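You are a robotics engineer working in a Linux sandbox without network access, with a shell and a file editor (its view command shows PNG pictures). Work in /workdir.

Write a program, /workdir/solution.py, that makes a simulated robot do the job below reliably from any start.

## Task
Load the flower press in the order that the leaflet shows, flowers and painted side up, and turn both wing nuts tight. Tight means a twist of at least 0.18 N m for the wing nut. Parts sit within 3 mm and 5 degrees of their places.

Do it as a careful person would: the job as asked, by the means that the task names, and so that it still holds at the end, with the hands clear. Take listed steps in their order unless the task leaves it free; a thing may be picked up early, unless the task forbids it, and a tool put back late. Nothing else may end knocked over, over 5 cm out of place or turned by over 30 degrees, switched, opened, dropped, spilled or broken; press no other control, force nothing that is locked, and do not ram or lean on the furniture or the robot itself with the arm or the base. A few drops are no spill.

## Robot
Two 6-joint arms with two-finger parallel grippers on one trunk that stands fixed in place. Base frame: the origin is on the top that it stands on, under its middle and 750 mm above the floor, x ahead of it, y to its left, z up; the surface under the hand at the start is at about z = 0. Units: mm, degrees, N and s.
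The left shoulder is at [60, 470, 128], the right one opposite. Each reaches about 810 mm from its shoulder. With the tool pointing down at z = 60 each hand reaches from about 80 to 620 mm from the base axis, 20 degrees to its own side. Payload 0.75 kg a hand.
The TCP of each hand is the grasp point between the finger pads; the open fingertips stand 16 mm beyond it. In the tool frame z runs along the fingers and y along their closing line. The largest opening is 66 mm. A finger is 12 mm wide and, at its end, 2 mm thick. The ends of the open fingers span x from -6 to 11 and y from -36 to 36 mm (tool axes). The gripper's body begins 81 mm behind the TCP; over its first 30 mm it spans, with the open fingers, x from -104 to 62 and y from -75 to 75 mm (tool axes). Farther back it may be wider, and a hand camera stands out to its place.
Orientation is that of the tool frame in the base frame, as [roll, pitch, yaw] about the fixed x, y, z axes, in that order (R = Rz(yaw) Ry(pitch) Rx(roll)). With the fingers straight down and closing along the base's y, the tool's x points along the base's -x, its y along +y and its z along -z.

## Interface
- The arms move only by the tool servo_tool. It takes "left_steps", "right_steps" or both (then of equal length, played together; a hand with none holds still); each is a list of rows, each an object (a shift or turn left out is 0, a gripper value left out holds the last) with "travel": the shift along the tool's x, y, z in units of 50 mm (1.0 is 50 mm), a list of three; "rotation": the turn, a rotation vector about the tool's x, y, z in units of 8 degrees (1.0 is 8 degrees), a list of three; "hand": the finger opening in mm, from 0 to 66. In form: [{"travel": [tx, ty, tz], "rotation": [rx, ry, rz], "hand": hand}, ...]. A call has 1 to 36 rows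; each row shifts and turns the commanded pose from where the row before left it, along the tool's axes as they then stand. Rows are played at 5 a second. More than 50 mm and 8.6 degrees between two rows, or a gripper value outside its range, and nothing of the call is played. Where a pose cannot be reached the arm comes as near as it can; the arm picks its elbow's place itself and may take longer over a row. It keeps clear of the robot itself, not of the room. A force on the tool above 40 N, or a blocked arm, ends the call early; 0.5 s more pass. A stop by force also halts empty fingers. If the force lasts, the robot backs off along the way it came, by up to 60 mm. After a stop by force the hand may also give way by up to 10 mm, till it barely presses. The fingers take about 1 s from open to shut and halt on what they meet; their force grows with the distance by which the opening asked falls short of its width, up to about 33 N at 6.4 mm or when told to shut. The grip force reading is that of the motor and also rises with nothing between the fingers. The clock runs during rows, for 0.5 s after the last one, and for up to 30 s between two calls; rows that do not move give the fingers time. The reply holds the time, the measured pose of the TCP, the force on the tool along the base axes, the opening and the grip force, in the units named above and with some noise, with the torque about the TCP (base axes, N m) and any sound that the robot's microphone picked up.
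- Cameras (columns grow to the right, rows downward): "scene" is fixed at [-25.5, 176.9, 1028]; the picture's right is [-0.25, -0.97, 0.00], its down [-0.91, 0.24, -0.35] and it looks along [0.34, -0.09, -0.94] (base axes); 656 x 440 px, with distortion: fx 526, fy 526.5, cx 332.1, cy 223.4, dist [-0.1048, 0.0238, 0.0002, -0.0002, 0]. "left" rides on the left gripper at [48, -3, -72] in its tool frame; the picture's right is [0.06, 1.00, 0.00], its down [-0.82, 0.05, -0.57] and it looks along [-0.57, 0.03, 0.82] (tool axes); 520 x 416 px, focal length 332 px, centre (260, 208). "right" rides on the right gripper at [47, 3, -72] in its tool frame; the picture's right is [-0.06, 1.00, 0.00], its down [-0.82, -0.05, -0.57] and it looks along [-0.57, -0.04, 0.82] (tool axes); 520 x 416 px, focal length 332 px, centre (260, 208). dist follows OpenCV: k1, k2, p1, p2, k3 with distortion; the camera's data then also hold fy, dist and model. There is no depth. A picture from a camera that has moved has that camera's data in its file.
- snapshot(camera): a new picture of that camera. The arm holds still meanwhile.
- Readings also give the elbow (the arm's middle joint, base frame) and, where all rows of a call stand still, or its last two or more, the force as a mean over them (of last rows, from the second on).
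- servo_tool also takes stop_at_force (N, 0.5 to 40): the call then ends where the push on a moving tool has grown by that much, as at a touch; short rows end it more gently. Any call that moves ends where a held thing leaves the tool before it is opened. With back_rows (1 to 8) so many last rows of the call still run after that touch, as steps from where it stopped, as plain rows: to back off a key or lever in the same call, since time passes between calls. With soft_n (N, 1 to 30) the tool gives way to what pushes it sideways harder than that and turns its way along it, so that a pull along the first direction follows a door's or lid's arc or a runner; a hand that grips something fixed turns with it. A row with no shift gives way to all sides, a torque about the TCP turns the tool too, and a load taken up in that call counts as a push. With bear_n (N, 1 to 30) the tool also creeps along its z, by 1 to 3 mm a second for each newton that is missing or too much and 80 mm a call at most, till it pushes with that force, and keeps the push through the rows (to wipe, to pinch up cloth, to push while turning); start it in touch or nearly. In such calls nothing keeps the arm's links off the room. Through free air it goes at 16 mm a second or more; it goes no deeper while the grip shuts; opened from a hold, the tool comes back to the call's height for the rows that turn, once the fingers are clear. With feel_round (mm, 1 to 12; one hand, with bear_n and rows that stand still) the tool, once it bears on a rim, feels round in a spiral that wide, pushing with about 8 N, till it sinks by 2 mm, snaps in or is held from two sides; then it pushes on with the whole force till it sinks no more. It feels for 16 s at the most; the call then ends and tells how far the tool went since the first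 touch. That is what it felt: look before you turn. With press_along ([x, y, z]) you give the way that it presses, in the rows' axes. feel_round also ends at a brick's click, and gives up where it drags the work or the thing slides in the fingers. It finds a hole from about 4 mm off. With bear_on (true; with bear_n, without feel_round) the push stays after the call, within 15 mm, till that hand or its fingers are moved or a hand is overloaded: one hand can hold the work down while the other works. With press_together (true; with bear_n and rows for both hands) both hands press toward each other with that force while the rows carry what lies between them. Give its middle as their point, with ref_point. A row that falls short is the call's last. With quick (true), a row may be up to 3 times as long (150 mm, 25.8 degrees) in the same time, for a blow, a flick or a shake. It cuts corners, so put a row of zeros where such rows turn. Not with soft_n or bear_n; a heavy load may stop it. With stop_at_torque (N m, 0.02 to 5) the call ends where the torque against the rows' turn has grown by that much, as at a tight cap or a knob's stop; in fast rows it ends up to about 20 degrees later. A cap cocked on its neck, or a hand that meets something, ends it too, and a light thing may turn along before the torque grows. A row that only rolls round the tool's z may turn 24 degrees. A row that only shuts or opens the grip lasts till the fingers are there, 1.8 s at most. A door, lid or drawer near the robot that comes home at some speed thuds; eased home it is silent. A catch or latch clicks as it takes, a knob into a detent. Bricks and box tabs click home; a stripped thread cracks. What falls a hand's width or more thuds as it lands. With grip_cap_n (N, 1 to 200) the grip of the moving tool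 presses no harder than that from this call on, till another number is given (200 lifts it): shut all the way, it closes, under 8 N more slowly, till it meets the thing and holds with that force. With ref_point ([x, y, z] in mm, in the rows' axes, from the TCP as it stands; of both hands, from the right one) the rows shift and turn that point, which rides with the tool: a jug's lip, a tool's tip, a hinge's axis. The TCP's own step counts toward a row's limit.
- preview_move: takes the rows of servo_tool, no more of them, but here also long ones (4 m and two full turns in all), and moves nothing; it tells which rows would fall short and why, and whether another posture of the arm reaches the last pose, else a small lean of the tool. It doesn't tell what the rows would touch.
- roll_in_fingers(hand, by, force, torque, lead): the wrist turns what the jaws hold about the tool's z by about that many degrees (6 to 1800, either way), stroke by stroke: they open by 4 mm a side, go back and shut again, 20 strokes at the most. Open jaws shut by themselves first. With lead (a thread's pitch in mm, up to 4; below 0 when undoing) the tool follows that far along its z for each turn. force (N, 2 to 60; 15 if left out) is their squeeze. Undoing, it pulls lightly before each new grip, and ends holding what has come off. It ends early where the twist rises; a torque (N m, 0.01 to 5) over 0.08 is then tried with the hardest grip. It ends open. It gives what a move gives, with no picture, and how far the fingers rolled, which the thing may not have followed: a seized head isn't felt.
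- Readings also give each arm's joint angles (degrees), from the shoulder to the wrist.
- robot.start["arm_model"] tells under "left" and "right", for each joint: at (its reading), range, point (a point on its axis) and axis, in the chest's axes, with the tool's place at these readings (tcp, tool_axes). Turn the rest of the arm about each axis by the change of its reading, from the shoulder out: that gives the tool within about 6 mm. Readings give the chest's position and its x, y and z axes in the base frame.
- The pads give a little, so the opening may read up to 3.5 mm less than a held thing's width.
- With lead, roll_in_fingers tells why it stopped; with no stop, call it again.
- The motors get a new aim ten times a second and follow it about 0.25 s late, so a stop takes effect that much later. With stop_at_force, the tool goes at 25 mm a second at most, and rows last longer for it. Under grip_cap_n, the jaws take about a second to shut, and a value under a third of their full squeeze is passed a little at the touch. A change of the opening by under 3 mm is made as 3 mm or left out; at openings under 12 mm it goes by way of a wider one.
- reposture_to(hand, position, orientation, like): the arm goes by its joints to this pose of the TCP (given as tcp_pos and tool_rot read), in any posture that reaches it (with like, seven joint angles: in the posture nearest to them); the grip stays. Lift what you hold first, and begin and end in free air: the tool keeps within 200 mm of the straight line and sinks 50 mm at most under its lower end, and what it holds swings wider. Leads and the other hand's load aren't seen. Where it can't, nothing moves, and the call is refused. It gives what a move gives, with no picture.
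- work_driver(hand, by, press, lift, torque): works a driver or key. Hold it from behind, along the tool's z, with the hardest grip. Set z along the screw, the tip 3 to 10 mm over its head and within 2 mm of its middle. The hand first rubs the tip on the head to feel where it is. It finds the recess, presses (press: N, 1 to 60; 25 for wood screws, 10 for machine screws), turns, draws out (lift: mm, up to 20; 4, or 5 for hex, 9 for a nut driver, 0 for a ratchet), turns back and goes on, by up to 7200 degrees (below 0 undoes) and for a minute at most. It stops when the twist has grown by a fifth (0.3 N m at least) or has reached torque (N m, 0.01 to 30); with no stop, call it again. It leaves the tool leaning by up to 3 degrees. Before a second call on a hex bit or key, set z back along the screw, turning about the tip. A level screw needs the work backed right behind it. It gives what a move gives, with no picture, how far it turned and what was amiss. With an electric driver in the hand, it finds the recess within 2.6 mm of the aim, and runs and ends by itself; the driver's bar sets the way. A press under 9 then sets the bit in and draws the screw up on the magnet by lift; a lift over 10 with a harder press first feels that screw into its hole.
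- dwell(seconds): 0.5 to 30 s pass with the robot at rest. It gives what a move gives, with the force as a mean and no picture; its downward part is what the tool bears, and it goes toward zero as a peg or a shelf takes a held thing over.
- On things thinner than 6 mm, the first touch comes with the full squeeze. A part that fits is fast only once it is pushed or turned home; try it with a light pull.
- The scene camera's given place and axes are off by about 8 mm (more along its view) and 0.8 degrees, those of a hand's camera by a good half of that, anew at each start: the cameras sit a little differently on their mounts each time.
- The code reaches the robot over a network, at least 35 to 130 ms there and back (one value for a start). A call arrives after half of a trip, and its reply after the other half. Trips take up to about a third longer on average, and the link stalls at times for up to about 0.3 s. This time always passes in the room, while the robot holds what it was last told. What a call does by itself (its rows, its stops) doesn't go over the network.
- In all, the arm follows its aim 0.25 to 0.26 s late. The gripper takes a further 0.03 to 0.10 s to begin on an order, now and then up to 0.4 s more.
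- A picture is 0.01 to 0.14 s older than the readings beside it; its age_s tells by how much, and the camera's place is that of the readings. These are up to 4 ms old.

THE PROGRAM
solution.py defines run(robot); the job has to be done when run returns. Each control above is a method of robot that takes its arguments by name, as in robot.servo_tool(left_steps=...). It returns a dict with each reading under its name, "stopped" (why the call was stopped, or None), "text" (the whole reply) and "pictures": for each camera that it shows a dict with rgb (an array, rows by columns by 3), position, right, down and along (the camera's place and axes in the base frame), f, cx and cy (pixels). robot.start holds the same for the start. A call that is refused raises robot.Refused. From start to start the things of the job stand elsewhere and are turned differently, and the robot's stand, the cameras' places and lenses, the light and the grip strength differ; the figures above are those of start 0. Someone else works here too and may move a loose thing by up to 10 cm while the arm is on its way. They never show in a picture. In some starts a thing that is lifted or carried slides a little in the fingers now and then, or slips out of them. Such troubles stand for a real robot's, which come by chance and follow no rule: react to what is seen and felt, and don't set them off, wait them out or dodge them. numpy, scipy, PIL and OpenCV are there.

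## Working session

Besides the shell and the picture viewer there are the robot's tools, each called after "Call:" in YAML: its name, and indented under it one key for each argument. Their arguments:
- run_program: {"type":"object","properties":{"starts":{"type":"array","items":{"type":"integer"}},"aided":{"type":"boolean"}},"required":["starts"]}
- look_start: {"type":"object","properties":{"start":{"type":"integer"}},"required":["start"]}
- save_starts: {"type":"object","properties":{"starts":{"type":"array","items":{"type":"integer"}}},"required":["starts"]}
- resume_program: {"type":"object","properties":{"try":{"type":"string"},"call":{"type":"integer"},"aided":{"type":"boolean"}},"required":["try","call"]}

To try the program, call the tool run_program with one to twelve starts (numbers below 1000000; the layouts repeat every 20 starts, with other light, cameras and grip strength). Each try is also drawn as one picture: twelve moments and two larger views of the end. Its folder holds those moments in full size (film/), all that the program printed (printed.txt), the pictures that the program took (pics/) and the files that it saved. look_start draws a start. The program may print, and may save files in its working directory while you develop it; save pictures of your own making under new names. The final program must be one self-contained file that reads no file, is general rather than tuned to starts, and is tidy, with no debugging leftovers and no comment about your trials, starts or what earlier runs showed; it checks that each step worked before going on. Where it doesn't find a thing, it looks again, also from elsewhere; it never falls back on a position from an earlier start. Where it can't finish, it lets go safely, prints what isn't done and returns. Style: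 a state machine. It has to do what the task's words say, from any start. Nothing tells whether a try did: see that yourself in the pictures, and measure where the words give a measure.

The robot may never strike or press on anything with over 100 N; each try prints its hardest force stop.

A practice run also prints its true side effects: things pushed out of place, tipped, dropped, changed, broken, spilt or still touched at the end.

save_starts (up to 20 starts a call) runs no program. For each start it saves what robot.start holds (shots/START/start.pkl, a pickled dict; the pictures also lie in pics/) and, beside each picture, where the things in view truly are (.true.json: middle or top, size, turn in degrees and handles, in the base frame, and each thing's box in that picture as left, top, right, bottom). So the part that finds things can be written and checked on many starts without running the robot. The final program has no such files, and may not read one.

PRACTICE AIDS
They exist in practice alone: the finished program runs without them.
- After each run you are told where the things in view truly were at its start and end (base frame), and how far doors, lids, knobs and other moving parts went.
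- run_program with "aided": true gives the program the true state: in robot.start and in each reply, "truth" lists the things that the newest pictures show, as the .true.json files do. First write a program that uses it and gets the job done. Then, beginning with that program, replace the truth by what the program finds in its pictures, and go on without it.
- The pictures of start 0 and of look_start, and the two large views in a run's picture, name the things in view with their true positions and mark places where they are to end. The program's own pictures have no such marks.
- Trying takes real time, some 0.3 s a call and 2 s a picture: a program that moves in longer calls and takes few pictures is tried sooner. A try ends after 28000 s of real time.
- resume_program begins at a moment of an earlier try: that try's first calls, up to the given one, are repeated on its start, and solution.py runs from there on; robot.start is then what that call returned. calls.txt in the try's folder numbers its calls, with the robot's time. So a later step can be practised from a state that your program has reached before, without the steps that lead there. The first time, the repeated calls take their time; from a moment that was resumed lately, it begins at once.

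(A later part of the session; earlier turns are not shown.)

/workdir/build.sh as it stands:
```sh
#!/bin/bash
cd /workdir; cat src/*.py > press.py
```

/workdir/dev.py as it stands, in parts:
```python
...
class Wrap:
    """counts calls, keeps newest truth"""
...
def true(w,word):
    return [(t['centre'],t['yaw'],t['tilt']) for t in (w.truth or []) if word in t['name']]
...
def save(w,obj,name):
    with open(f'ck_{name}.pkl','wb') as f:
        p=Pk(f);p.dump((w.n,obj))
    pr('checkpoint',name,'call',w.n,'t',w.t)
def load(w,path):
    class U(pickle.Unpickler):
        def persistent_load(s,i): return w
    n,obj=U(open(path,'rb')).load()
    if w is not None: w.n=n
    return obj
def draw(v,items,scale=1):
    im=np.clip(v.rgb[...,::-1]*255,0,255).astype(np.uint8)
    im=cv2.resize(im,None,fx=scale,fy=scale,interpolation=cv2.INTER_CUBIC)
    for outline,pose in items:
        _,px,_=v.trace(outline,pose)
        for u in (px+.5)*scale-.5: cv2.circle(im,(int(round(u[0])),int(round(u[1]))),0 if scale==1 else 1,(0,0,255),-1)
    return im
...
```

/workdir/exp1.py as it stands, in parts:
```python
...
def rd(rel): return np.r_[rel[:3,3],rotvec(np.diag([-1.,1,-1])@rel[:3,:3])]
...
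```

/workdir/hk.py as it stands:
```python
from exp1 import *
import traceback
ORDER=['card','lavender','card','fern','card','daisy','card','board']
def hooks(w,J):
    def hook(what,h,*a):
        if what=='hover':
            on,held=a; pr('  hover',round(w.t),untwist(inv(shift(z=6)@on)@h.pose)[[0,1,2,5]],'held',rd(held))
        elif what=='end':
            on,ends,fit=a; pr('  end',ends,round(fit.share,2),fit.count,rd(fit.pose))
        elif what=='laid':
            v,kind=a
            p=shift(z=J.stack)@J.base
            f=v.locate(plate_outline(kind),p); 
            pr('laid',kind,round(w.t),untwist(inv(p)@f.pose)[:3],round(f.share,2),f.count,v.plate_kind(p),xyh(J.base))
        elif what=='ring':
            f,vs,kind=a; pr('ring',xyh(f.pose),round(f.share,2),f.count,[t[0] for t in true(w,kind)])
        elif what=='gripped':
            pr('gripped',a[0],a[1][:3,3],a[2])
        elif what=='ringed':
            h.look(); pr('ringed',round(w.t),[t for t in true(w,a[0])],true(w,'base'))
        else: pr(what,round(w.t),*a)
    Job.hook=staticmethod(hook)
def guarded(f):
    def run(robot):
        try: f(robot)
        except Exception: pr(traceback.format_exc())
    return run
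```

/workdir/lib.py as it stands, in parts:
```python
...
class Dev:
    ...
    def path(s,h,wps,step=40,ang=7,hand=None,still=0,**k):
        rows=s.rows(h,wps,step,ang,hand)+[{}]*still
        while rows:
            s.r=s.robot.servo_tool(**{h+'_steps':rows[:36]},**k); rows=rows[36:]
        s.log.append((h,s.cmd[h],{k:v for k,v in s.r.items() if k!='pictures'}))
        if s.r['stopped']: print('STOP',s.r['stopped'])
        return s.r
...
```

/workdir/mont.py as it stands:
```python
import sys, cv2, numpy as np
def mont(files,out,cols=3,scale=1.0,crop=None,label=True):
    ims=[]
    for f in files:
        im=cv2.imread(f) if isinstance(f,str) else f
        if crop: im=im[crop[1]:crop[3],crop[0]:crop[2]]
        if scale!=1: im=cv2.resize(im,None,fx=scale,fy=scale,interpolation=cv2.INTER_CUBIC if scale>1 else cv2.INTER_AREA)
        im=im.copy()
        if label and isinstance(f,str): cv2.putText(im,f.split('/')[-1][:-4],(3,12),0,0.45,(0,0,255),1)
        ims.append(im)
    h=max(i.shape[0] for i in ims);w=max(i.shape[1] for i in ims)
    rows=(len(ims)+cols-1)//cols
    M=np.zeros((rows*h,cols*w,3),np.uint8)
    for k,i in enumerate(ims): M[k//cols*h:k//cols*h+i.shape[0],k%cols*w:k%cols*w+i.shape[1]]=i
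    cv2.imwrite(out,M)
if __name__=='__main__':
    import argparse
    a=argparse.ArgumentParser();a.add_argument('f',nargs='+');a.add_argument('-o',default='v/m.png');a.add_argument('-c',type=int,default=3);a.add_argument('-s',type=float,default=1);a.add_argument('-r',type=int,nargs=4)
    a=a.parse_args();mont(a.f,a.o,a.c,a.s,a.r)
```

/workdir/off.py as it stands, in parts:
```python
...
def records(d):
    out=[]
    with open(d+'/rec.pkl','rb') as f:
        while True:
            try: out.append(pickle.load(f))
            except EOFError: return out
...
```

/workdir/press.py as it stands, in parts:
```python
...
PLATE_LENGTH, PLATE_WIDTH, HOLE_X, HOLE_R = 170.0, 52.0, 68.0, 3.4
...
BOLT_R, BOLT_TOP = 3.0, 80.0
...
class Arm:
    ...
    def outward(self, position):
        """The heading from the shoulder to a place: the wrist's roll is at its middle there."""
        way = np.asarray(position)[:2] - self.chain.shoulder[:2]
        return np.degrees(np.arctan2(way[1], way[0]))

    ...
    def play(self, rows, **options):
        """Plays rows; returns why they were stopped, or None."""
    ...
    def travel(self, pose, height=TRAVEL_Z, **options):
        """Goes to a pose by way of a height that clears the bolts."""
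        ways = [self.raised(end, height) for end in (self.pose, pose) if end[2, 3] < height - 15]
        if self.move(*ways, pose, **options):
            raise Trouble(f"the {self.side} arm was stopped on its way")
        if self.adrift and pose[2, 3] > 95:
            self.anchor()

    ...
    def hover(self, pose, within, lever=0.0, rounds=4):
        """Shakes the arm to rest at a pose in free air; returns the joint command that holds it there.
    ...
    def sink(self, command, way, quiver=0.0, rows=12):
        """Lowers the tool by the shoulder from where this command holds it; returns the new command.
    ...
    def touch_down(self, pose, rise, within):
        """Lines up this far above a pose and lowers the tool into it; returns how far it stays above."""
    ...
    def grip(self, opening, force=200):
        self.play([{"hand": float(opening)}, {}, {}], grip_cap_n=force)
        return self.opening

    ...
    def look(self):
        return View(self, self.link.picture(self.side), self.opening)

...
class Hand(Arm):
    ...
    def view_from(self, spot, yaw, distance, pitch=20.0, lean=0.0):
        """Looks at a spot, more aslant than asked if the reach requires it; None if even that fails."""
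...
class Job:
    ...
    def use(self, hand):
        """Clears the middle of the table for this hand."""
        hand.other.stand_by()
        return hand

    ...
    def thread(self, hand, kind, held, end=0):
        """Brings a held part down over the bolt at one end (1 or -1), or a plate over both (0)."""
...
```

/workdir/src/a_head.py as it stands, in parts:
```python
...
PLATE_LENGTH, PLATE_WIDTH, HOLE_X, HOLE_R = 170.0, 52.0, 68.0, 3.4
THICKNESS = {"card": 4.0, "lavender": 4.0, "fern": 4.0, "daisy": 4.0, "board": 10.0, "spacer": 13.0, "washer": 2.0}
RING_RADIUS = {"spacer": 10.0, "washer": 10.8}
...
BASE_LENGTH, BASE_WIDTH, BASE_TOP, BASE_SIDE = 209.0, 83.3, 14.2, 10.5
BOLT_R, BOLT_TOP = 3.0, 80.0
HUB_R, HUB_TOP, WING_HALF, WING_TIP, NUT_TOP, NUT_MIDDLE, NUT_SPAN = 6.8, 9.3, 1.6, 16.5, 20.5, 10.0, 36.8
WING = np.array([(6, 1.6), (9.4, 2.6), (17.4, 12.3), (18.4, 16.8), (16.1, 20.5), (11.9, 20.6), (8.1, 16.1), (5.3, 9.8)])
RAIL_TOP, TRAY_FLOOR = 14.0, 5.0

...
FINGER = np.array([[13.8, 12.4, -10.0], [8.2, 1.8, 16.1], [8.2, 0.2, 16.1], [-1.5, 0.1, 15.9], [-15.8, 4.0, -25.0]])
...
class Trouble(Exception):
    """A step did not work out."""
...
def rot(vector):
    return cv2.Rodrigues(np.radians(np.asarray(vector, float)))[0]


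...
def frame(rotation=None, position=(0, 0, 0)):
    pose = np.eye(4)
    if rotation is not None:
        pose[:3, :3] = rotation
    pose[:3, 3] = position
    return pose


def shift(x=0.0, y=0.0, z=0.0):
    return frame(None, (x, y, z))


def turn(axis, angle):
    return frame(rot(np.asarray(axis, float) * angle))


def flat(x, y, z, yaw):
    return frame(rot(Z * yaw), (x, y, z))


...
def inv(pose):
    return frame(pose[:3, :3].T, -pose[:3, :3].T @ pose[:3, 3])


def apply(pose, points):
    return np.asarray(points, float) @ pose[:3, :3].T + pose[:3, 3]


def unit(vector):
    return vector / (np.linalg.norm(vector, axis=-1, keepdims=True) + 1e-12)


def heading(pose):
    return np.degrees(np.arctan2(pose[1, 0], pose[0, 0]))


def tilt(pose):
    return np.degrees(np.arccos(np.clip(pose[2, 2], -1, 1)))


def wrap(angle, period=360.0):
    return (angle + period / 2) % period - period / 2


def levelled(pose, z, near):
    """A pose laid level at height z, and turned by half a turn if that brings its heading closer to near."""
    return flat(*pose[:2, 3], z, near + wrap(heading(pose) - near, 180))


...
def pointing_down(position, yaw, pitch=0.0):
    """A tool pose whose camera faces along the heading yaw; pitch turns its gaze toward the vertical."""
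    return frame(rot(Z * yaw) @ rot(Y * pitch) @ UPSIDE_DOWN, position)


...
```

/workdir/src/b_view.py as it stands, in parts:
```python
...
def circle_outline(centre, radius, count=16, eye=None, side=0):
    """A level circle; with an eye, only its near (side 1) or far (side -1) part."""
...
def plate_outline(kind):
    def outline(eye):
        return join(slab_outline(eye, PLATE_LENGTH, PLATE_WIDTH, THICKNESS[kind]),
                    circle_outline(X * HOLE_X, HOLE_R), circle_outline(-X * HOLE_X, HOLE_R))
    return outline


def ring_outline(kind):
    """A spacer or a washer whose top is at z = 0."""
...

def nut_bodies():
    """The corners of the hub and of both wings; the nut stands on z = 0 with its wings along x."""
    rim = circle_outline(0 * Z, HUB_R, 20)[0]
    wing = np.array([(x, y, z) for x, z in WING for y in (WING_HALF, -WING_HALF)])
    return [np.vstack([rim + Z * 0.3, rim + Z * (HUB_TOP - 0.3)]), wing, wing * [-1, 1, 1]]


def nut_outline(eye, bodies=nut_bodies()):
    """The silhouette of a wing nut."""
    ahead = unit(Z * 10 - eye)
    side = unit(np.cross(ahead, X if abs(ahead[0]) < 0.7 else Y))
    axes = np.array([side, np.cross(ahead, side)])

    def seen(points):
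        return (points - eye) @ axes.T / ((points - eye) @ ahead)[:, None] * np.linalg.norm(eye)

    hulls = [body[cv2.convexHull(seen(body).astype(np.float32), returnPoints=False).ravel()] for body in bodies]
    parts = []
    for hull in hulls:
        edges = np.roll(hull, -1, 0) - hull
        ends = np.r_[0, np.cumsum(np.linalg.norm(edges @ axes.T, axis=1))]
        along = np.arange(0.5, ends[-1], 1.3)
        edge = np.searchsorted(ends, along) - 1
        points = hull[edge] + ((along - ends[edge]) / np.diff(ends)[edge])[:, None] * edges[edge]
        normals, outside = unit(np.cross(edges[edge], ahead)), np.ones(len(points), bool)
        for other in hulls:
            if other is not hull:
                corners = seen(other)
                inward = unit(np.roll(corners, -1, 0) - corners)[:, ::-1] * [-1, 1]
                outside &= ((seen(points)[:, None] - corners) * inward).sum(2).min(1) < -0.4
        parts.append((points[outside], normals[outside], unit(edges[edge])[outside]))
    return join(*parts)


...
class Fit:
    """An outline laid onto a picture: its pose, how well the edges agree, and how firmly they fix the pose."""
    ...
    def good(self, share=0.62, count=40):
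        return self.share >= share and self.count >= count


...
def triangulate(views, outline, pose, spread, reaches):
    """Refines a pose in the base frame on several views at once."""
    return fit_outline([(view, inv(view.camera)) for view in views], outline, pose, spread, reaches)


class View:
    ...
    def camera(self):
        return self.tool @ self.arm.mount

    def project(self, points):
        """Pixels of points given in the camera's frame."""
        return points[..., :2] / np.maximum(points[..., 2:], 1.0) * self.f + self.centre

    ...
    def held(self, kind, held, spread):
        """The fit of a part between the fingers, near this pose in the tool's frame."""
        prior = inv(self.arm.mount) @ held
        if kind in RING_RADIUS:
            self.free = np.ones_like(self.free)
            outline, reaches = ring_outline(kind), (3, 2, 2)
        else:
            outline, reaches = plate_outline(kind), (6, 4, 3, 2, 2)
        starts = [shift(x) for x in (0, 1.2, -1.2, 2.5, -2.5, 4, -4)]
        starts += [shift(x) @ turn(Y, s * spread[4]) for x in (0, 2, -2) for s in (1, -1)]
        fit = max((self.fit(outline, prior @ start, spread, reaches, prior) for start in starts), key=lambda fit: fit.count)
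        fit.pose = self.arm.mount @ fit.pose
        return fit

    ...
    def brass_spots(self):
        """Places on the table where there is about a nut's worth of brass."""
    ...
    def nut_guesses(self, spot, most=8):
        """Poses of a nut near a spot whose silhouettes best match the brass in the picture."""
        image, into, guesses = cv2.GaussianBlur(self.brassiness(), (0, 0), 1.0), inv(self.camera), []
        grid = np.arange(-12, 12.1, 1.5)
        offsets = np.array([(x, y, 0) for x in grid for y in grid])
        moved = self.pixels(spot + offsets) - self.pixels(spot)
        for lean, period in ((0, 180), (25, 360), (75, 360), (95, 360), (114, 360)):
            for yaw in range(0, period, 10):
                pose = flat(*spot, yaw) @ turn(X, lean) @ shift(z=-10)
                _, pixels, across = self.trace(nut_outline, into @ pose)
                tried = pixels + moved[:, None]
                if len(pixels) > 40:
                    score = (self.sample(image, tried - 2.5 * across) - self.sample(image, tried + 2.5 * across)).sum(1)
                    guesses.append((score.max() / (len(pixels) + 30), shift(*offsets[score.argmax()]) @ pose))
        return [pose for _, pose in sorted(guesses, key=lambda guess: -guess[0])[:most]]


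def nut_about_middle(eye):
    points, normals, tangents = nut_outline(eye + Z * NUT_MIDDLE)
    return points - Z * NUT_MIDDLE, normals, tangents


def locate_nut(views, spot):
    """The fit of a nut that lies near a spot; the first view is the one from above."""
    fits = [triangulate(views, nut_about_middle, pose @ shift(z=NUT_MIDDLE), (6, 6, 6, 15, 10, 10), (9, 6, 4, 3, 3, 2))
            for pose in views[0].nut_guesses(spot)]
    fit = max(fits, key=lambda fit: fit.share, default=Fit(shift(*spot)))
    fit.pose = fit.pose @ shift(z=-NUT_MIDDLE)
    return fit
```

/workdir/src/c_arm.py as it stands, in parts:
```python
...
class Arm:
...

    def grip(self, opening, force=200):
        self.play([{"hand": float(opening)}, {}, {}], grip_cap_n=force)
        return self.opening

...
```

View /workdir/v/m.png

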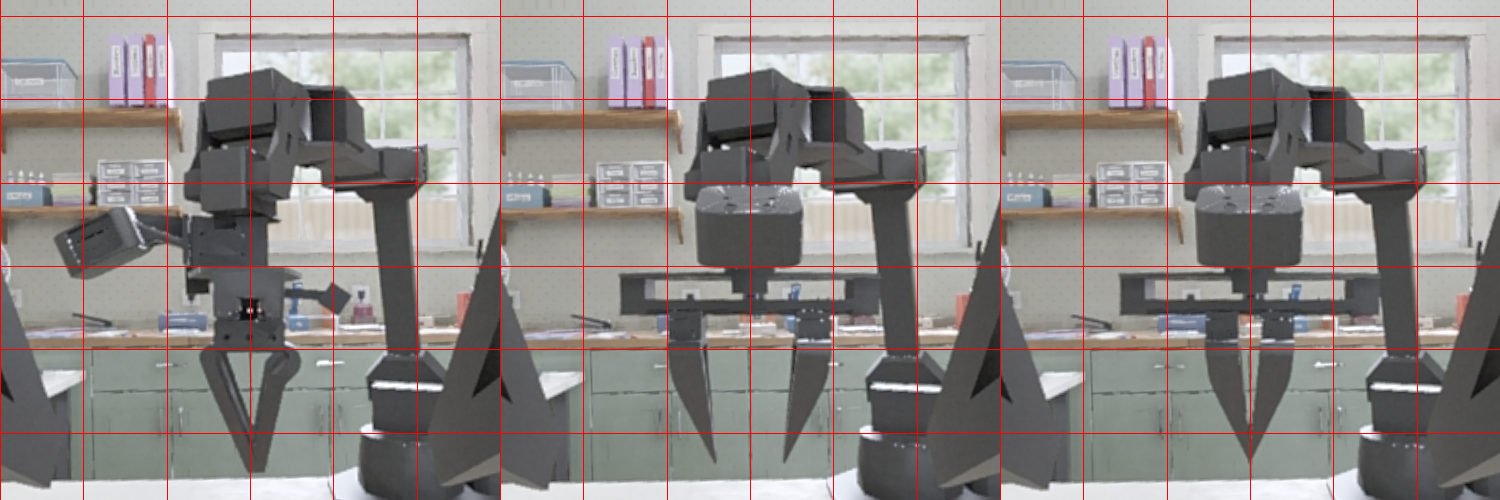

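```bash
cd /workdir
python3 - <<'E'
s=open('src/a_head.py').read()
s=s.replace('''THICKNESS = {"card": 4.0, "lavender": 4.0, "fern": 4.0, "daisy": 4.0, "board": 10.0, "spacer": 13.0, "washer": 2.0}''',
'''THICKNESS = {"card": 4.0, "lavender": 4.0, "fern": 4.0, "daisy": 4.0, "board": 10.0, "spacer": 13.0, "washer": 2.0,
             "nut": 16.5}''')
a=s.index('HUB_R, HUB_TOP'); b=s.index('RAIL_TOP, TRAY_FLOOR')
s=s[:a]+'''# A wing nut's frame lies midway between its wing tips, with y along the wings.
HUB_R, HUB_TOP, WING_HALF, NUT_MIDDLE, NUT_SPAN, PITCH = 6.8, -7.2, 1.6, -6.5, 36.8, 1.0
WING = np.array([(6, -14.9), (9.4, -13.9), (17.4, -4.2), (18.4, 0.3), (16.1, 4), (11.9, 4.1), (8.1, -0.4), (5.3, -6.7)])
'''+s[b:]
open('src/a_head.py','w').write(s)
s=open('src/b_view.py').read()
a=s.index('def nut_bodies():'); b=s.index('def nut_outline')
s=s[:a]+'''def nut_bodies():
    """The corners of a wing nut's hub and of both its wings."""
    rim = circle_outline(0 * Z, HUB_R, 20)[0]
    wing = np.array([(x, y, z) for y, z in WING for x in (WING_HALF, -WING_HALF)])
    return [np.vstack([rim + Z * (0.3 - THICKNESS["nut"]), rim + Z * (HUB_TOP - 0.3)]), wing, wing * [1, -1, 1]]


'''+s[b:]
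s=s.replace('ahead = unit(Z * 10 - eye)','ahead = unit(Z * NUT_MIDDLE - eye)')
s=s.replace('pose = flat(*spot, yaw) @ turn(X, lean) @ shift(z=-10)','pose = flat(*spot, yaw) @ turn(Y, lean) @ shift(z=-NUT_MIDDLE)')
s=s[:s.index('def nut_about_middle')]+'''def locate_nut(views, guesses):
    """The best fit of a loose wing nut, from these guesses at its pose."""
    fits = [triangulate(views, nut_outline, pose, (6, 6, 6, 10, 15, 10), (9, 6, 4, 3, 3, 2)) for pose in guesses]
    return max(fits, key=lambda fit: fit.share, default=Fit(None))
'''
s=s.replace('''            outline, reaches = ring_outline(kind), (3, 2, 2)
        else:
            outline, reaches = plate_outline(kind), (6, 4, 3, 2, 2)
''','''            outline, reaches = ring_outline(kind), (3, 2, 2)
        else:
            outline, reaches = nut_outline if kind == "nut" else plate_outline(kind), (6, 4, 3, 2, 2)
''')
open('src/b_view.py','w').write(s)
E
cat > src/g_nuts.py <<'E'

    # Wing nuts

    def view_nut(self, hand, spot):
        """The fit of a loose nut near a spot, measured from two sides."""
        views = [hand.view_from(spot, hand.outward(spot), 170, pitch) for pitch in (-10, 22)]
        views = [view for view in views[::-1] if view]
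        near = [seen for view in views[:1] for seen in view.brass_spots() if np.linalg.norm((seen - spot)[:2]) < 30]
        fit = locate_nut(views, views[0].nut_guesses(near[0]) if near else [])
        self.hook("nut", hand, fit, views)
        return fit

    def grasp_nut(self, nut, floor, yaw, pitch):
        """The tool pose in which the middle of the pads meets the wing tips, with the fingertips near the floor."""
        pose = pointing_down((0, 0, 0), yaw, pitch)
        if tilt(nut) < 30:
            return shift(*nut[:3, 3] + Z * 4) @ pose
        pad = apply(pointing_down((0, 0, 0), 0, pitch), FINGER)
        lowest = pad[:, 2].argmin()
        level = pad[lowest, 2] + nut[2, 3] - floor
        edges = [np.interp(level, side[:, 2], side[:, 0]) for side in (pad[lowest::-1], pad[lowest:])]
        return shift(*nut[:3, 3] - rot(Z * yaw) @ [np.mean(edges), 0, level]) @ pose

    def pick_nut(self, hand, nut, yaw, pitch=0.0):
        """Takes a nut by its wing tips; returns its pose in the tool's frame."""
        floor = apply(nut, np.vstack(nut_bodies()))[:, 2].min()
        grasp = self.grasp_nut(nut, floor, yaw, pitch)
        hand.travel(shift(z=25) @ grasp, height=70, step=25, hand=56.0, rest=2)
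        view = hand.look()
        fit = view.fit(nut_outline, inv(view.camera) @ nut, (4, 4, 4, 3, 3, 3), (14, 9, 6, 4, 3, 2))
        self.hook("before", hand, view, fit, nut)
        if fit.good(0.6, 25):
            move = shift(*(view.camera @ fit.pose - nut)[:3, 3])
            nut, grasp = move @ nut, move @ grasp
        if tilt(nut) < 30:
            hand.hover(grasp, (1.2, 2, 2))
        else:
            self.hook("down", hand, hand.touch_down(shift(z=-1.5) @ grasp, 18, (1.5, 2, 5)))
        held = inv(hand.pose) @ nut
        width = hand.grip(0)
        self.hook("gripped", hand, pitch, held, width)
        if abs(width - NUT_SPAN + 2) > 4:
            raise Trouble("the wing nut was missed")
        hand.move(shift(z=25) @ grasp, step=10, rest=2)
        view = hand.look()
        fit = view.held("nut", shift(y=-held[1, 3]) @ held, (2, 1, 2, 6, 10, 4))
        self.hook("held", hand, view, fit)
        return fit.pose

    def hold_press(self, hand, end):
        """Presses the closed fingertips onto the corner of the base at this end."""
        corner = apply(levelled(self.base, BASE_TOP, 0), [end * 95, hand.sign * 32, 0])
        pose = shift(*corner) @ pointing_down((0, 0, 0), heading(levelled(self.base, 0, 0)) - hand.sign * 90, -35) @ shift(*-FINGER[2])
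        hand.travel(shift(0, hand.sign * 30, 60) @ pose, height=70, hand=0.0)
        command = hand.hover(shift(z=8) @ pose, (2, 2, 4))
        self.pressing = hand.sink(command, 22, rows=6)
        self.hook("pressing", hand, pose)
E
./build.sh
cat >> hk.py <<'E'
def ntrue(w): return true(w,'nut')
def nxy(p): return np.r_[p[:3,3],np.degrees(np.arctan2(p[1,1],p[0,1])),tilt(p),np.degrees(np.arcsin(p[2,1]))]
_hooks=hooks
def hooks(w,J):
    _hooks(w,J); old=Job.hook; n=[0]
    def shot(v,pose,name):
        n[0]+=1; u=np.clip(v.project(pose[:3,3]).astype(int)*2,130,[910,700])
        cv2.imwrite(f'n{n[0]:02d}_{name}.png',draw(v,[(nut_outline,pose)],2)[u[1]-130:u[1]+130,u[0]-130:u[0]+130])
    def hook(what,h,*a):
        if what=='nut':
            f,vs=a
            if f.pose is None: pr('nut none'); return
            pr('nut',round(w.t),nxy(f.pose),round(f.share,2),f.count,ntrue(w)); shot(vs[0],inv(vs[0].camera)@f.pose,'nut')
        elif what=='before':
            v,f,nut=a; pr(' before',round(w.t),(v.camera@f.pose-nut)[:3,3],round(f.share,2),f.count); shot(v,f.pose,'before')
        elif what=='held':
            v,f=a; pr(' held',round(w.t),rd(f.pose),round(f.share,2),f.count,ntrue(w)); shot(v,inv(h.mount)@f.pose,'held')
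        elif what=='pressing':
            pr('pressing',round(w.t),(h.pose-a[0])[:3,3],J.link.reply[h.side+'_wrist_force'])
        else: old(what,h,*a)
    Job.hook=staticmethod(hook)
E
cat > nx.py <<'E'
from hk import *
def resume(robot,path):
    w=Wrap(robot); J=load(w,path); hooks(w,J)
    J.link.robot=w
    if 'left_tcp_pos' in robot.start: J.link.reply=robot.start
    return w,J
def roll(h,a,n):
    h.aim=h.aim@turn(Z,a)
    return [{'rotation':[0,0,a/n/8]} for _ in range(n)]
E
cat > solution.py <<'E'
import sys; sys.path.insert(0,'/workdir')
from nx import *
@guarded
def run(robot):
    t0=time.time()
    w,J=resume(robot,'/workdir/runs/023_start6/ck_rings.pkl'); h=J.use(J.right)
    nut=J.view_nut(h,np.array([369,-342,12.])).pose
    out=h.outward(nut[:3,3]); nut=levelled(nut,nut[2,3],out)
    held=J.pick_nut(h,nut,heading(nut))
    on=J.thread(h,'nut',held,-1)
    h.grip(50)
    v=h.look(); pr('on',ntrue(w))
    J.on=on
    save(w,J,'on')
    J.hold_press(J.left,1)
    J.left.look(); h.look(); pr(ntrue(w),true(w,'base'))
    save(w,J,'hold')
    pr('real',time.time()-t0,time.process_time())
E
```

```text
(no output)
```

Call:
resume_program:
  try: "023_start6"
  call: 333
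  aided: true

```text
start 6: the program ran to its end; ended at 727 s after 26 calls; force stops 0; side effects: press base is still touched; picture: runs/027_start6/film.png
truly, at the start (base frame, mm): flower press base middle [274.0, 21.0, 41.0], turned -9.0 degrees; corrugated card middle [221.0, 338.0, 16.0], turned -90.0 degrees; lavender blotter middle [390.0, -215.0, 16.0], turned -93.0 degrees; corrugated card middle [295.0, 335.0, 16.0], turned -91.0 degrees; fern blotter middle [241.0, -211.0, 16.0], turned -92.0 degrees; corrugated card middle [371.0, 333.0, 16.0], turned -92.0 degrees; daisy blotter middle [315.0, -213.0, 16.0], turned -91.0 degrees; corrugated card middle [445.0, 331.0, 16.0], turned -93.0 degrees; painted top board middle [464.0, -217.0, 19.0], turned -92.0 degrees; bobbin spacer middle [336.0, 476.0, 12.0], turned 67.0 degrees; washer middle [239.0, -341.0, 15.0], turned -92.0 degrees; bobbin spacer middle [379.0, 490.0, 12.0], turned 179.0 degrees; washer middle [294.0, -342.0, 15.0], turned -92.0 degrees; wing nut middle [369.0, -342.0, 15.0], turned -12.0 degrees; wing nut middle [556.0, -272.0, 6.0], turned -34.0 degrees; blotter tray middle [352.0, -249.0, 9.0], turned -92.0 degrees
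truly, at the end (base frame, mm): flower press base middle [277.0, 11.0, 41.0], turned -2.0 degrees; corrugated card middle [276.0, 10.0, 18.0], turned -2.0 degrees; lavender blotter middle [277.0, 12.0, 22.0], turned 178.0 degrees; corrugated card middle [277.0, 11.0, 26.0], turned -2.0 degrees; fern blotter middle [277.0, 11.0, 30.0], turned 178.0 degrees; corrugated card middle [277.0, 11.0, 34.0], turned -2.0 degrees; daisy blotter middle [277.0, 11.0, 37.0], turned 178.0 degrees; corrugated card middle [277.0, 10.0, 41.0], turned -2.0 degrees; painted top board middle [276.0, 11.0, 48.0], turned 177.0 degrees; bobbin spacer middle [344.0, 8.0, 60.0], turned 64.0 degrees; washer middle [209.0, 14.0, 67.0], turned 154.0 degrees; bobbin spacer middle [208.0, 14.0, 60.0], turned -102.0 degrees; washer middle [344.0, 8.0, 67.0], turned 153.0 degrees; wing nut middle [209.0, 14.0, 85.0], turned -92.0 degrees; wing nut middle [556.0, -272.0, 6.0], turned -34.0 degrees; press leaflet middle [627.0, 52.0, 133.0], turned -90.0 degrees
```

```bash
cd /workdir && d=$(ls -d runs/* | tail -1); cat $d/out.txt; python3 mont.py $d/n0*.png $(ls $d/pics/*.png | tail -2) -o v/m.png -c 3 -s 1
```

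```text
nut 683 [ 368.93 -341.09   20.87  168.82    0.96    0.85] 0.98 126.0 [([370.0, -342.0, 15.0], -12.0, 0), ([556.0, -272.0, 6.0], -34.0, 114)]
 before 687 [-0.17 -0.18  0.45] 0.99 69.0
gripped 0.0 [-0.1   0.46  3.72] 34.2
 held 697 [-0.79 -0.32  3.89  0.34  1.41  0.18] 0.95 54.0 [([365.0, -342.0, 35.0], -12.0, 1), ([556.0, -272.0, 6.0], -34.0, 114)]
  hover 706 [-0.11  0.65 -1.38 -0.14] held [-0.93  0.36  1.71  1.12 -0.56  0.15]
  end [5.95] 0.94 47.0 [-0.43 -0.29 -4.39  1.92  2.04  0.16]
on [([209.0, 14.0, 85.0], -92.0, 0), ([556.0, -272.0, 6.0], -34.0, 114)]
checkpoint on call 352 t 712.0
pressing 727 [ 0.65 -3.58  2.6 ] [-7.8, 11.7, 22.0]
[([209.0, 14.0, 85.0], -92.0, 0), ([556.0, -272.0, 6.0], -34.0, 114)] [([277.0, 11.0, 41.0], -2.0, 0)]
checkpoint hold call 359 t 727.0
real 111.21943807601929 2.209820818
```

View /workdir/v/m.png

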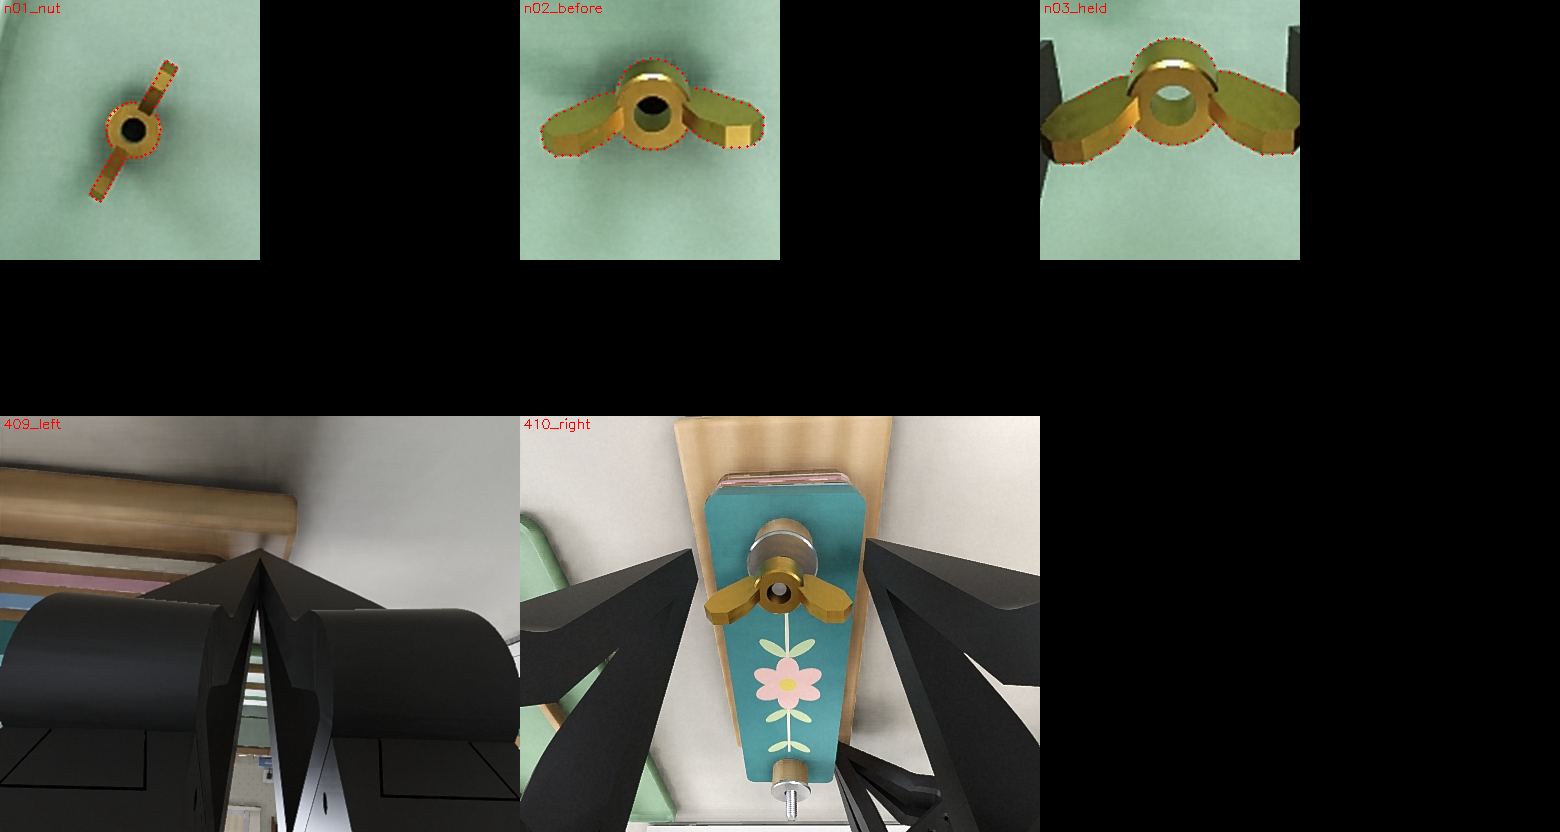

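```bash
cd /workdir
cat > solution.py <<'E'
import sys; sys.path.insert(0,'/workdir')
from nx import *
@guarded
def run(robot):
    t0=time.time()
    w,J=resume(robot,'/workdir/runs/027_start6/ck_hold.pkl'); h=J.right
    held=frame(UPSIDE_DOWN,(0,0,-4.))
    for i in range(20):
        v=h.look(); f=v.held('nut',held,(2,2,2,2,2,10)); held=f.pose
        nut=h.pose@held; err=rd(held)[5]
        pr(i,round(w.t,1),'q6',round(h.q[5],1),rd(held),round(f.share,2),'nut',nut[:3,3],ntrue(w)[:1],true(w,'base'))
        if nut[2,3]<67.2+16.5+1.2: break
        sweep=150-h.q[5]
        st=h.play(roll(h,-err,1)+[{'hand':0.}]+roll(h,sweep,int(np.ceil(abs(sweep)/22))),stop_at_torque=0.15); r=J.link.reply
        pr('    ',st,r['right_wrist_torque'],r['right_wrist_force'],r['right_gripper_width'],round(h.q[5],1))
        if st: break
        h.play([{'hand':48.}]+roll(h,-180,8))
        held=frame(UPSIDE_DOWN,held[:3,3]*[0,0,1])
    J.held=held
    save(w,J,'down')
    pr('real',time.time()-t0,time.process_time())
E
```

```text
(no output)
```

Call:
resume_program:
  try: "027_start6"
  call: 359
  aided: true

```text
start 6: the program ran to its end; ended at 814 s after 41 calls; force stops 0; side effects: press base is still touched; press nut is still touched; picture: runs/028_start6/film.png
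truly, at the start (base frame, mm): flower press base middle [274.0, 21.0, 41.0], turned -9.0 degrees; corrugated card middle [221.0, 338.0, 16.0], turned -90.0 degrees; lavender blotter middle [390.0, -215.0, 16.0], turned -93.0 degrees; corrugated card middle [295.0, 335.0, 16.0], turned -91.0 degrees; fern blotter middle [241.0, -211.0, 16.0], turned -92.0 degrees; corrugated card middle [371.0, 333.0, 16.0], turned -92.0 degrees; daisy blotter middle [315.0, -213.0, 16.0], turned -91.0 degrees; corrugated card middle [445.0, 331.0, 16.0], turned -93.0 degrees; painted top board middle [464.0, -217.0, 19.0], turned -92.0 degrees; bobbin spacer middle [336.0, 476.0, 12.0], turned 67.0 degrees; washer middle [239.0, -341.0, 15.0], turned -92.0 degrees; bobbin spacer middle [379.0, 490.0, 12.0], turned 179.0 degrees; washer middle [294.0, -342.0, 15.0], turned -92.0 degrees; wing nut middle [369.0, -342.0, 15.0], turned -12.0 degrees; wing nut middle [556.0, -272.0, 6.0], turned -34.0 degrees; blotter tray middle [352.0, -249.0, 9.0], turned -92.0 degrees
truly, at the end (base frame, mm): flower press base middle [275.0, 18.0, 42.0], turned -9.0 degrees; corrugated card middle [274.0, 17.0, 19.0], turned -9.0 degrees; lavender blotter middle [275.0, 19.0, 23.0], turned 171.0 degrees; corrugated card middle [275.0, 18.0, 27.0], turned -9.0 degrees; fern blotter middle [275.0, 18.0, 31.0], turned 171.0 degrees; corrugated card middle [275.0, 18.0, 35.0], turned -9.0 degrees; daisy blotter middle [276.0, 18.0, 39.0], turned 171.0 degrees; corrugated card middle [275.0, 17.0, 43.0], turned -9.0 degrees; painted top board middle [274.0, 18.0, 50.0], turned 170.0 degrees; bobbin spacer middle [342.0, 7.0, 61.0], turned 58.0 degrees; washer middle [208.0, 29.0, 69.0], turned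 135.0 degrees; bobbin spacer middle [208.0, 29.0, 62.0], turned -109.0 degrees; washer middle [343.0, 8.0, 68.0], turned 148.0 degrees; wing nut middle [208.0, 29.0, 81.0], turned -119.0 degrees; wing nut middle [556.0, -272.0, 6.0], turned -34.0 degrees; press leaflet middle [627.0, 52.0, 133.0], turned -90.0 degrees
```

```bash
cd /workdir && d=$(ls -d runs/* | tail -1); cat $d/out.txt
```

```text
0 0 q6 75.3 [-0.09 -0.47 -2.65  1.82  1.41 -1.03] 0.92 nut [206.57  13.27  88.91] [([209.0, 13.0, 85.0], -92.0, 0)] [([277.0, 10.0, 41.0], -2.0, 0)]
     None [-0.06, 0.13, 0.05] [-0.9, -4.1, -0.4] 31.4 150.4
1 732.9 q6 -28.2 [ 0.22 -0.91 -9.79 -0.96 -1.02  0.68] 0.92 nut [206.81  12.62  91.11] [([209.0, 13.0, 85.0], -167.0, 0)] [([277.0, 10.0, 41.0], -3.0, 0)]
     None [-0.21, 0.14, 0.06] [1.5, 3.5, 0.1] 30.4 148.4
2 739.9 q6 -30.9 [ 1.22 -0.69 -9.92 -1.12 -1.23  0.25] 0.93 nut [207.3   10.7   90.67] [([209.0, 12.0, 84.0], 15.0, 0)] [([277.0, 9.0, 41.0], -2.0, 0)]
     None [-0.25, 0.02, 0.03] [1.7, 4.3, 0.3] 29.8 149.0
3 747.1 q6 -29.7 [ -0.94  -1.76 -11.06  -1.29  -1.51   3.26] 0.93 nut [207.09  12.72  90.09] [([209.0, 14.0, 84.0], -163.0, 0)] [([277.0, 10.0, 41.0], -3.0, 0)]
     None [-0.23, 0.25, 0.01] [1.2, 2.6, -0.1] 30.2 145.4
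4 753.7 q6 -33.6 [  0.94  -0.43 -10.08  -1.19  -1.25   0.83] 0.9 nut [207.6   11.14  89.52] [([209.0, 12.0, 83.0], 18.0, 0)] [([277.0, 9.0, 41.0], -3.0, 0)]
     None [-0.12, 0.13, 0.04] [2.5, 2.7, -0.9] 30.1 148.2
5 760.0 q6 -30.7 [ -0.93  -1.38 -11.78  -1.25  -1.62   2.3 ] 0.93 nut [207.3   12.67  88.92] [([209.0, 14.0, 83.0], -163.0, 0)] [([277.0, 10.0, 41.0], -3.0, 0)]
     None [-0.25, 0.3, 0.05] [1.4, 3.0, 0.7] 30.2 146.2
6 766.1 q6 -32.6 [  2.19  -1.13 -11.14  -1.19  -1.53   1.01] 0.9 nut [207.84  10.22  88.62] [([210.0, 11.0, 82.0], 17.0, 0)] [([278.0, 8.0, 41.0], -2.0, 0)]
     None [0.15, 0.45, 0.01] [1.5, -1.7, 0.9] 28.6 148.1
7 772.3 q6 -30.7 [  0.32  -1.89 -11.33  -0.97  -1.56   1.12] 0.89 nut [207.33  12.25  88.  ] [([209.0, 13.0, 82.0], -164.0, 0)] [([277.0, 9.0, 41.0], -3.0, 0)]
     None [0.05, 0.27, 0.01] [0.0, 0.0, -0.4] 30.2 147.4
8 778.2 q6 -31.1 [ 1.39 -0.06 -9.75 -1.02 -1.42  1.27] 0.9 nut [207.41  11.17  87.62] [([209.0, 12.0, 81.0], 16.0, 0)] [([277.0, 8.0, 41.0], -3.0, 0)]
     None [0.24, 0.37, 0.0] [0.4, -2.5, -0.9] 29.0 147.5
9 784.7 q6 -31.7 [-0.04 -2.12 -9.59 -1.13 -1.7   0.83] 0.91 nut [207.54  12.15  87.04] [([209.0, 13.0, 81.0], -164.0, 0)] [([277.0, 9.0, 41.0], -3.0, 0)]
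     None [0.06, 0.24, 0.06] [0.3, 0.3, -1.4] 30.6 148.5
10 791.1 q6 -30.4 [ 2.88 -0.86 -8.07 -0.72 -1.25  0.53] 0.93 nut [207.52  10.93  86.78] [([209.0, 12.0, 80.0], 15.0, 0)] [([277.0, 8.0, 41.0], -3.0, 0)]
     None [0.05, 0.21, 0.06] [2.6, 4.4, 1.1] 30.4 148.1
11 797.7 q6 -30.5 [-0.08 -0.59 -7.37 -0.93 -1.34 -1.39] 0.92 nut [207.22  12.72  86.15] [([209.0, 13.0, 80.0], -167.0, 0)] [([277.0, 9.0, 41.0], -4.0, 0)]
     None [0.13, 0.15, 0.07] [-1.2, -9.5, 0.5] 30.6 150.3
12 805.2 q6 -28.6 [ 1.46 -0.68 -8.5  -0.99 -1.46  0.99] 0.93 nut [207.57  10.75  85.56] [([209.0, 12.0, 79.0], 13.0, 0)] [([277.0, 8.0, 41.0], -3.0, 0)]
     None [-0.23, 0.48, 0.93] [4.1, 4.5, 0.7] 30.2 142.4
13 811.3 q6 -31.1 [-1.96 -1.21 -8.65 -1.25 -1.43  7.67] 0.9 nut [206.95  13.46  85.23] [([209.0, 15.0, 79.0], -157.0, 0)] [([277.0, 10.0, 41.0], -4.0, 0)]
     stopped in row 5 (right hand): the held thing left the tool; the commanded pose is now the measured one [-0.18, 0.02, -0.02] [1.2, 4.5, 0.3] 0.0 9.7
checkpoint down call 400 t 814.3
real 583.9146173000336 3.147239067
```

```bash
cd /workdir && for d in runs/020_*; do echo $d $(stat -c %y $d/start.pkl | cut -c12-19) $(stat -c %y $d/rec.pkl | cut -c12-19) $(tail -1 $d/calls.txt | cut -c1-60); done; python3 - <<'E'
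from off import *
R=records('runs/028_start6')
for n,k,r in R[-5:]:
    print(n,{a:b for a,b in k.items() if 'steps' not in a}, [l for l in r['text'].split('\n') if not l.startswith(('left','chest','right_joint','right_elbow'))])
E
tail -5 runs/028_start6/calls.txt; cat runs/028_start6/printed.txt | tail
```

```text
runs/020_start0 08:49:00 08:51:35 56 110.0 s snapshot
runs/020_start1 08:48:02 08:50:46 62 119.2 s snapshot
runs/020_start10 08:47:59 08:50:44 56 111.4 s snapshot
runs/020_start11 08:49:01 08:51:40 62 120.8 s snapshot
runs/020_start12 08:48:57 08:51:27 56 112.6 s snapshot
runs/020_start15 08:48:02 08:50:54 62 121.6 s snapshot
runs/020_start16 08:49:01 08:51:45 62 122.6 s snapshot
runs/020_start9 08:48:03 08:50:58 62 121.7 s snapshot
snapshot {'camera': 'right'} ['taken']
servo_tool {'stop_at_torque': 0.15} ['time_s: 808.7', 'right_tcp_pos: [210.2, 11.0, 79.6]', 'right_tool_rot: [-178.0, 2.2, 110.1]', 'right_wrist_force: [4.1, 4.5, 0.7]', 'right_wrist_torque: [-0.23, 0.48, 0.93]', 'right_gripper_width: 30.2', 'right_finger_force: 32.9', "right joints allow a turn about the tool's z of: [20.0, -320.0]"]
servo_tool {} ['time_s: 811.3', 'right_tcp_pos: [208.7, 9.8, 79.6]', 'right_tool_rot: [177.9, -2.6, -76.3]', 'right_wrist_force: [-0.8, -2.1, -1.5]', 'right_wrist_torque: [0.14, 0.0, -0.02]', 'right_gripper_width: 48.2', 'right_finger_force: 0.1', "right joints allow a turn about the tool's z of: [200.0, -140.0]"]
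snapshot {'camera': 'right'} ['taken']
servo_tool {'stop_at_torque': 0.15} ['time_s: 814.3', 'right_tcp_pos: [201.1, 12.5, 80.3]', 'right_tool_rot: [180.0, -3.3, -116.4]', 'right_wrist_force: [1.2, 4.5, 0.3]', 'right_wrist_torque: [-0.18, 0.02, -0.02]', 'right_gripper_width: 0.0', 'right_finger_force: 32.8', "right joints allow a turn about the tool's z of: [160.0, -180.0]", 'stopped in row 5 (right hand): the held thing left the tool; the commanded pose is now the measured one']
396 805.3 s snapshot
397 808.7 s servo_tool
398 811.3 s servo_tool
399 811.4 s snapshot
400 814.3 s servo_tool
```

View /workdir/runs/028_start6/film.png

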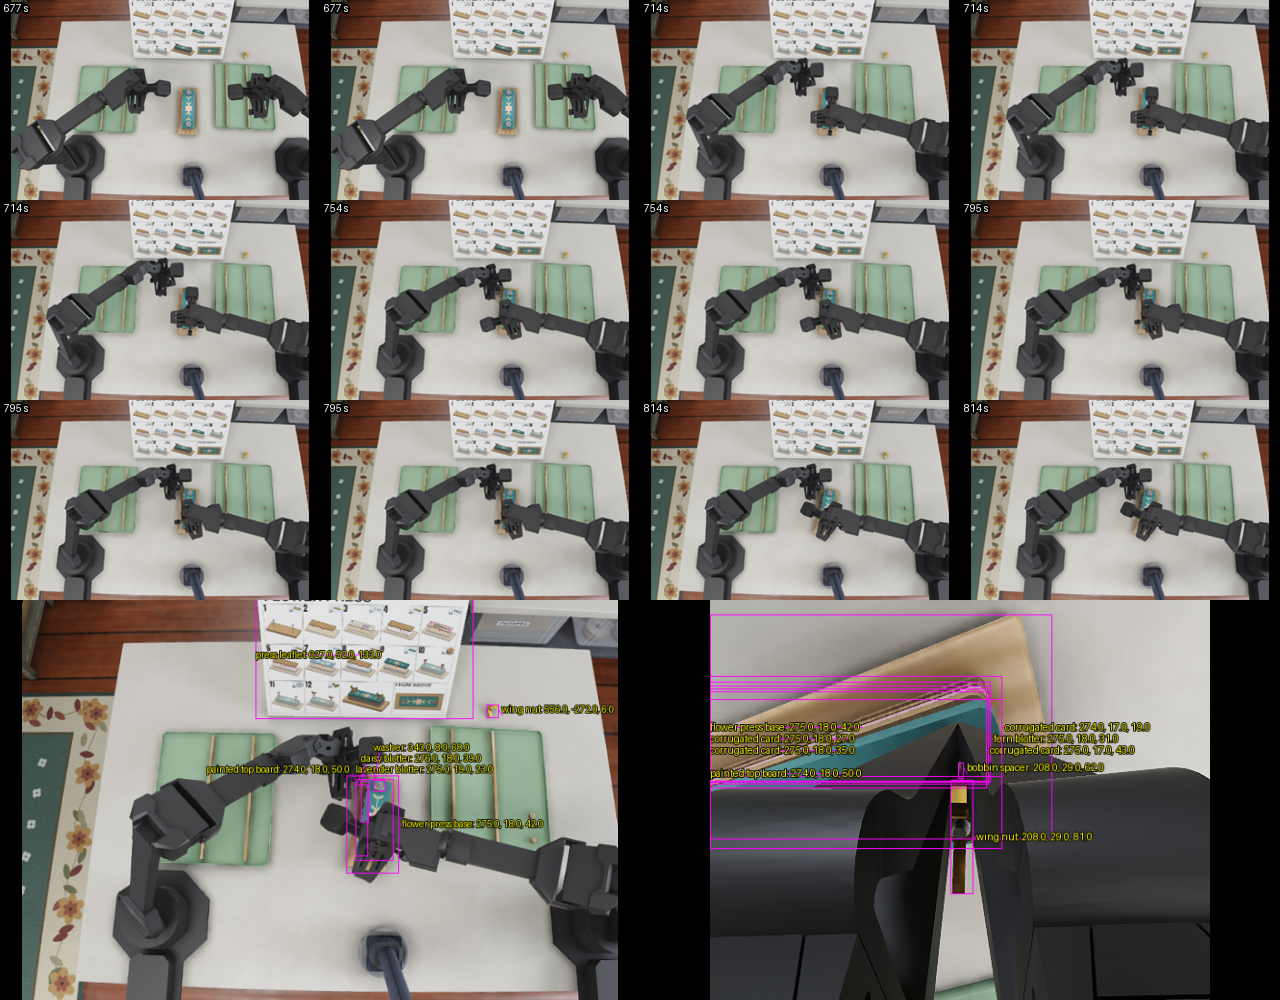

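```bash
cd /workdir
cat >> src/g_nuts.py <<'E'

    def nut_on(self, hand, bolt):
        """Looks from above at the nut on a bolt; returns its pose."""
        hand.travel(pointing_down((*bolt[:2], BOLT_TOP + 45), hand.outward(bolt)), hand=50.0, rest=2)
        view = hand.look()
        guesses = [flat(*bolt[:2], z, yaw) for yaw in range(0, 180, 12) for z in (BOLT_TOP + 5, BOLT_TOP + 10)]
        fits = [triangulate([view], nut_outline, pose, (2, 2, 2, 0.5, 0.5, 8), (9, 6, 4, 3, 2)) for pose in guesses]
        fit = max(fits, key=lambda fit: fit.share)
        self.hook("nut", hand, fit, [view])
        if not fit.good(0.6, 25):
            raise Trouble("there is no nut on the bolt")
        return fit.pose

    def meet_nut(self, hand, nut):
        """Lines the open fingers up with the wing tips of a nut on its bolt; returns the nut's pose."""
        for _ in range(3):
            held = inv(hand.pose) @ levelled(nut, nut[2, 3], heading(hand.pose) + 180)
            if np.hypot(*held[:2, 3]) > 2.6 or abs(held[2, 3] - 4) > 3.5:
                first = hand.outward(nut[:3, 3]) + 60
                grasp = pointing_down(nut[:3, 3] + Z * 3, heading(levelled(nut, 0, first)))
                if held[2, 3] > 15:
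                    hand.move(shift(z=hand.pose[2, 3] - grasp[2, 3]) @ grasp)
                hand.hover(grasp, (1.2, 1.2, 2.2))
                held = inv(hand.pose) @ levelled(nut, nut[2, 3], heading(grasp))
            view = hand.look()
            fit = view.held("nut", held, (2, 2, 1.5, 1, 1, 8))
            self.hook("meet", hand, view, fit)
            if not fit.good(0.6, 25):
                raise Trouble("the nut is not between the fingers")
            nut = hand.pose @ fit.pose
            if np.hypot(*fit.pose[:2, 3]) < 3.2 and abs(fit.pose[2, 3] - 4) < 4.5:
                return nut
        raise Trouble("the fingers do not line up with the nut")
E
python3 - <<'E'
s=open('src/c_arm.py').read()
s=s.replace('''    def grip(self, opening''','''    def roll(self, angle, step=22.5):
        """Rows that turn the tool about its own axis; a positive angle does a nut up."""
        count = int(np.ceil(abs(angle) / step))
        self.aim = self.aim @ turn(Z, angle)
        return [{"rotation": [0, 0, angle / count / 8]} for _ in range(count)]

    def grip(self, opening''')
open('src/c_arm.py','w').write(s)
s=open('hk.py').read()
s=s.replace("        elif what=='pressing':","""        elif what=='meet':
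            v,f=a; pr(' meet',round(w.t),'q6',round(h.q[5]),rd(f.pose),round(f.share,2),f.count,(h.pose@f.pose)[:3,3],ntrue(w)[:1],true(w,'base'))
        elif what=='pressing':""")
open('hk.py','w').write(s)
E
./build.sh
cat > solution.py <<'E'
import sys; sys.path.insert(0,'/workdir')
from nx import *
@guarded
def run(robot):
    t0=time.time()
    w,J=resume(robot,'/workdir/runs/027_start6/ck_hold.pkl'); h=J.right
    nut=J.nut_on(h,apply(levelled(J.base,0,0),-X*HOLE_X))
    turned=0
    while True:
        nut=J.meet_nut(h,nut)
        err=wrap(heading(h.pose)-heading(nut),180)
        sweep=120-h.q[5]-err
        if turned+sweep>11.3*180: break
        st=h.play(h.roll(err)+[{'hand':0.}]+h.roll(sweep)+[{},{'hand':46.}]+h.roll(-180),stop_at_torque=0.25); r=J.link.reply
        turned+=sweep; nut=nut@flat(0,0,-sweep/360,-sweep)
        pr('    ',round(turned),st,round(time.time()-t0))
        if st: break
    J.nut=nut
    save(w,J,'down')
    pr('real',time.time()-t0,time.process_time())
E
```

```text
(no output)
```

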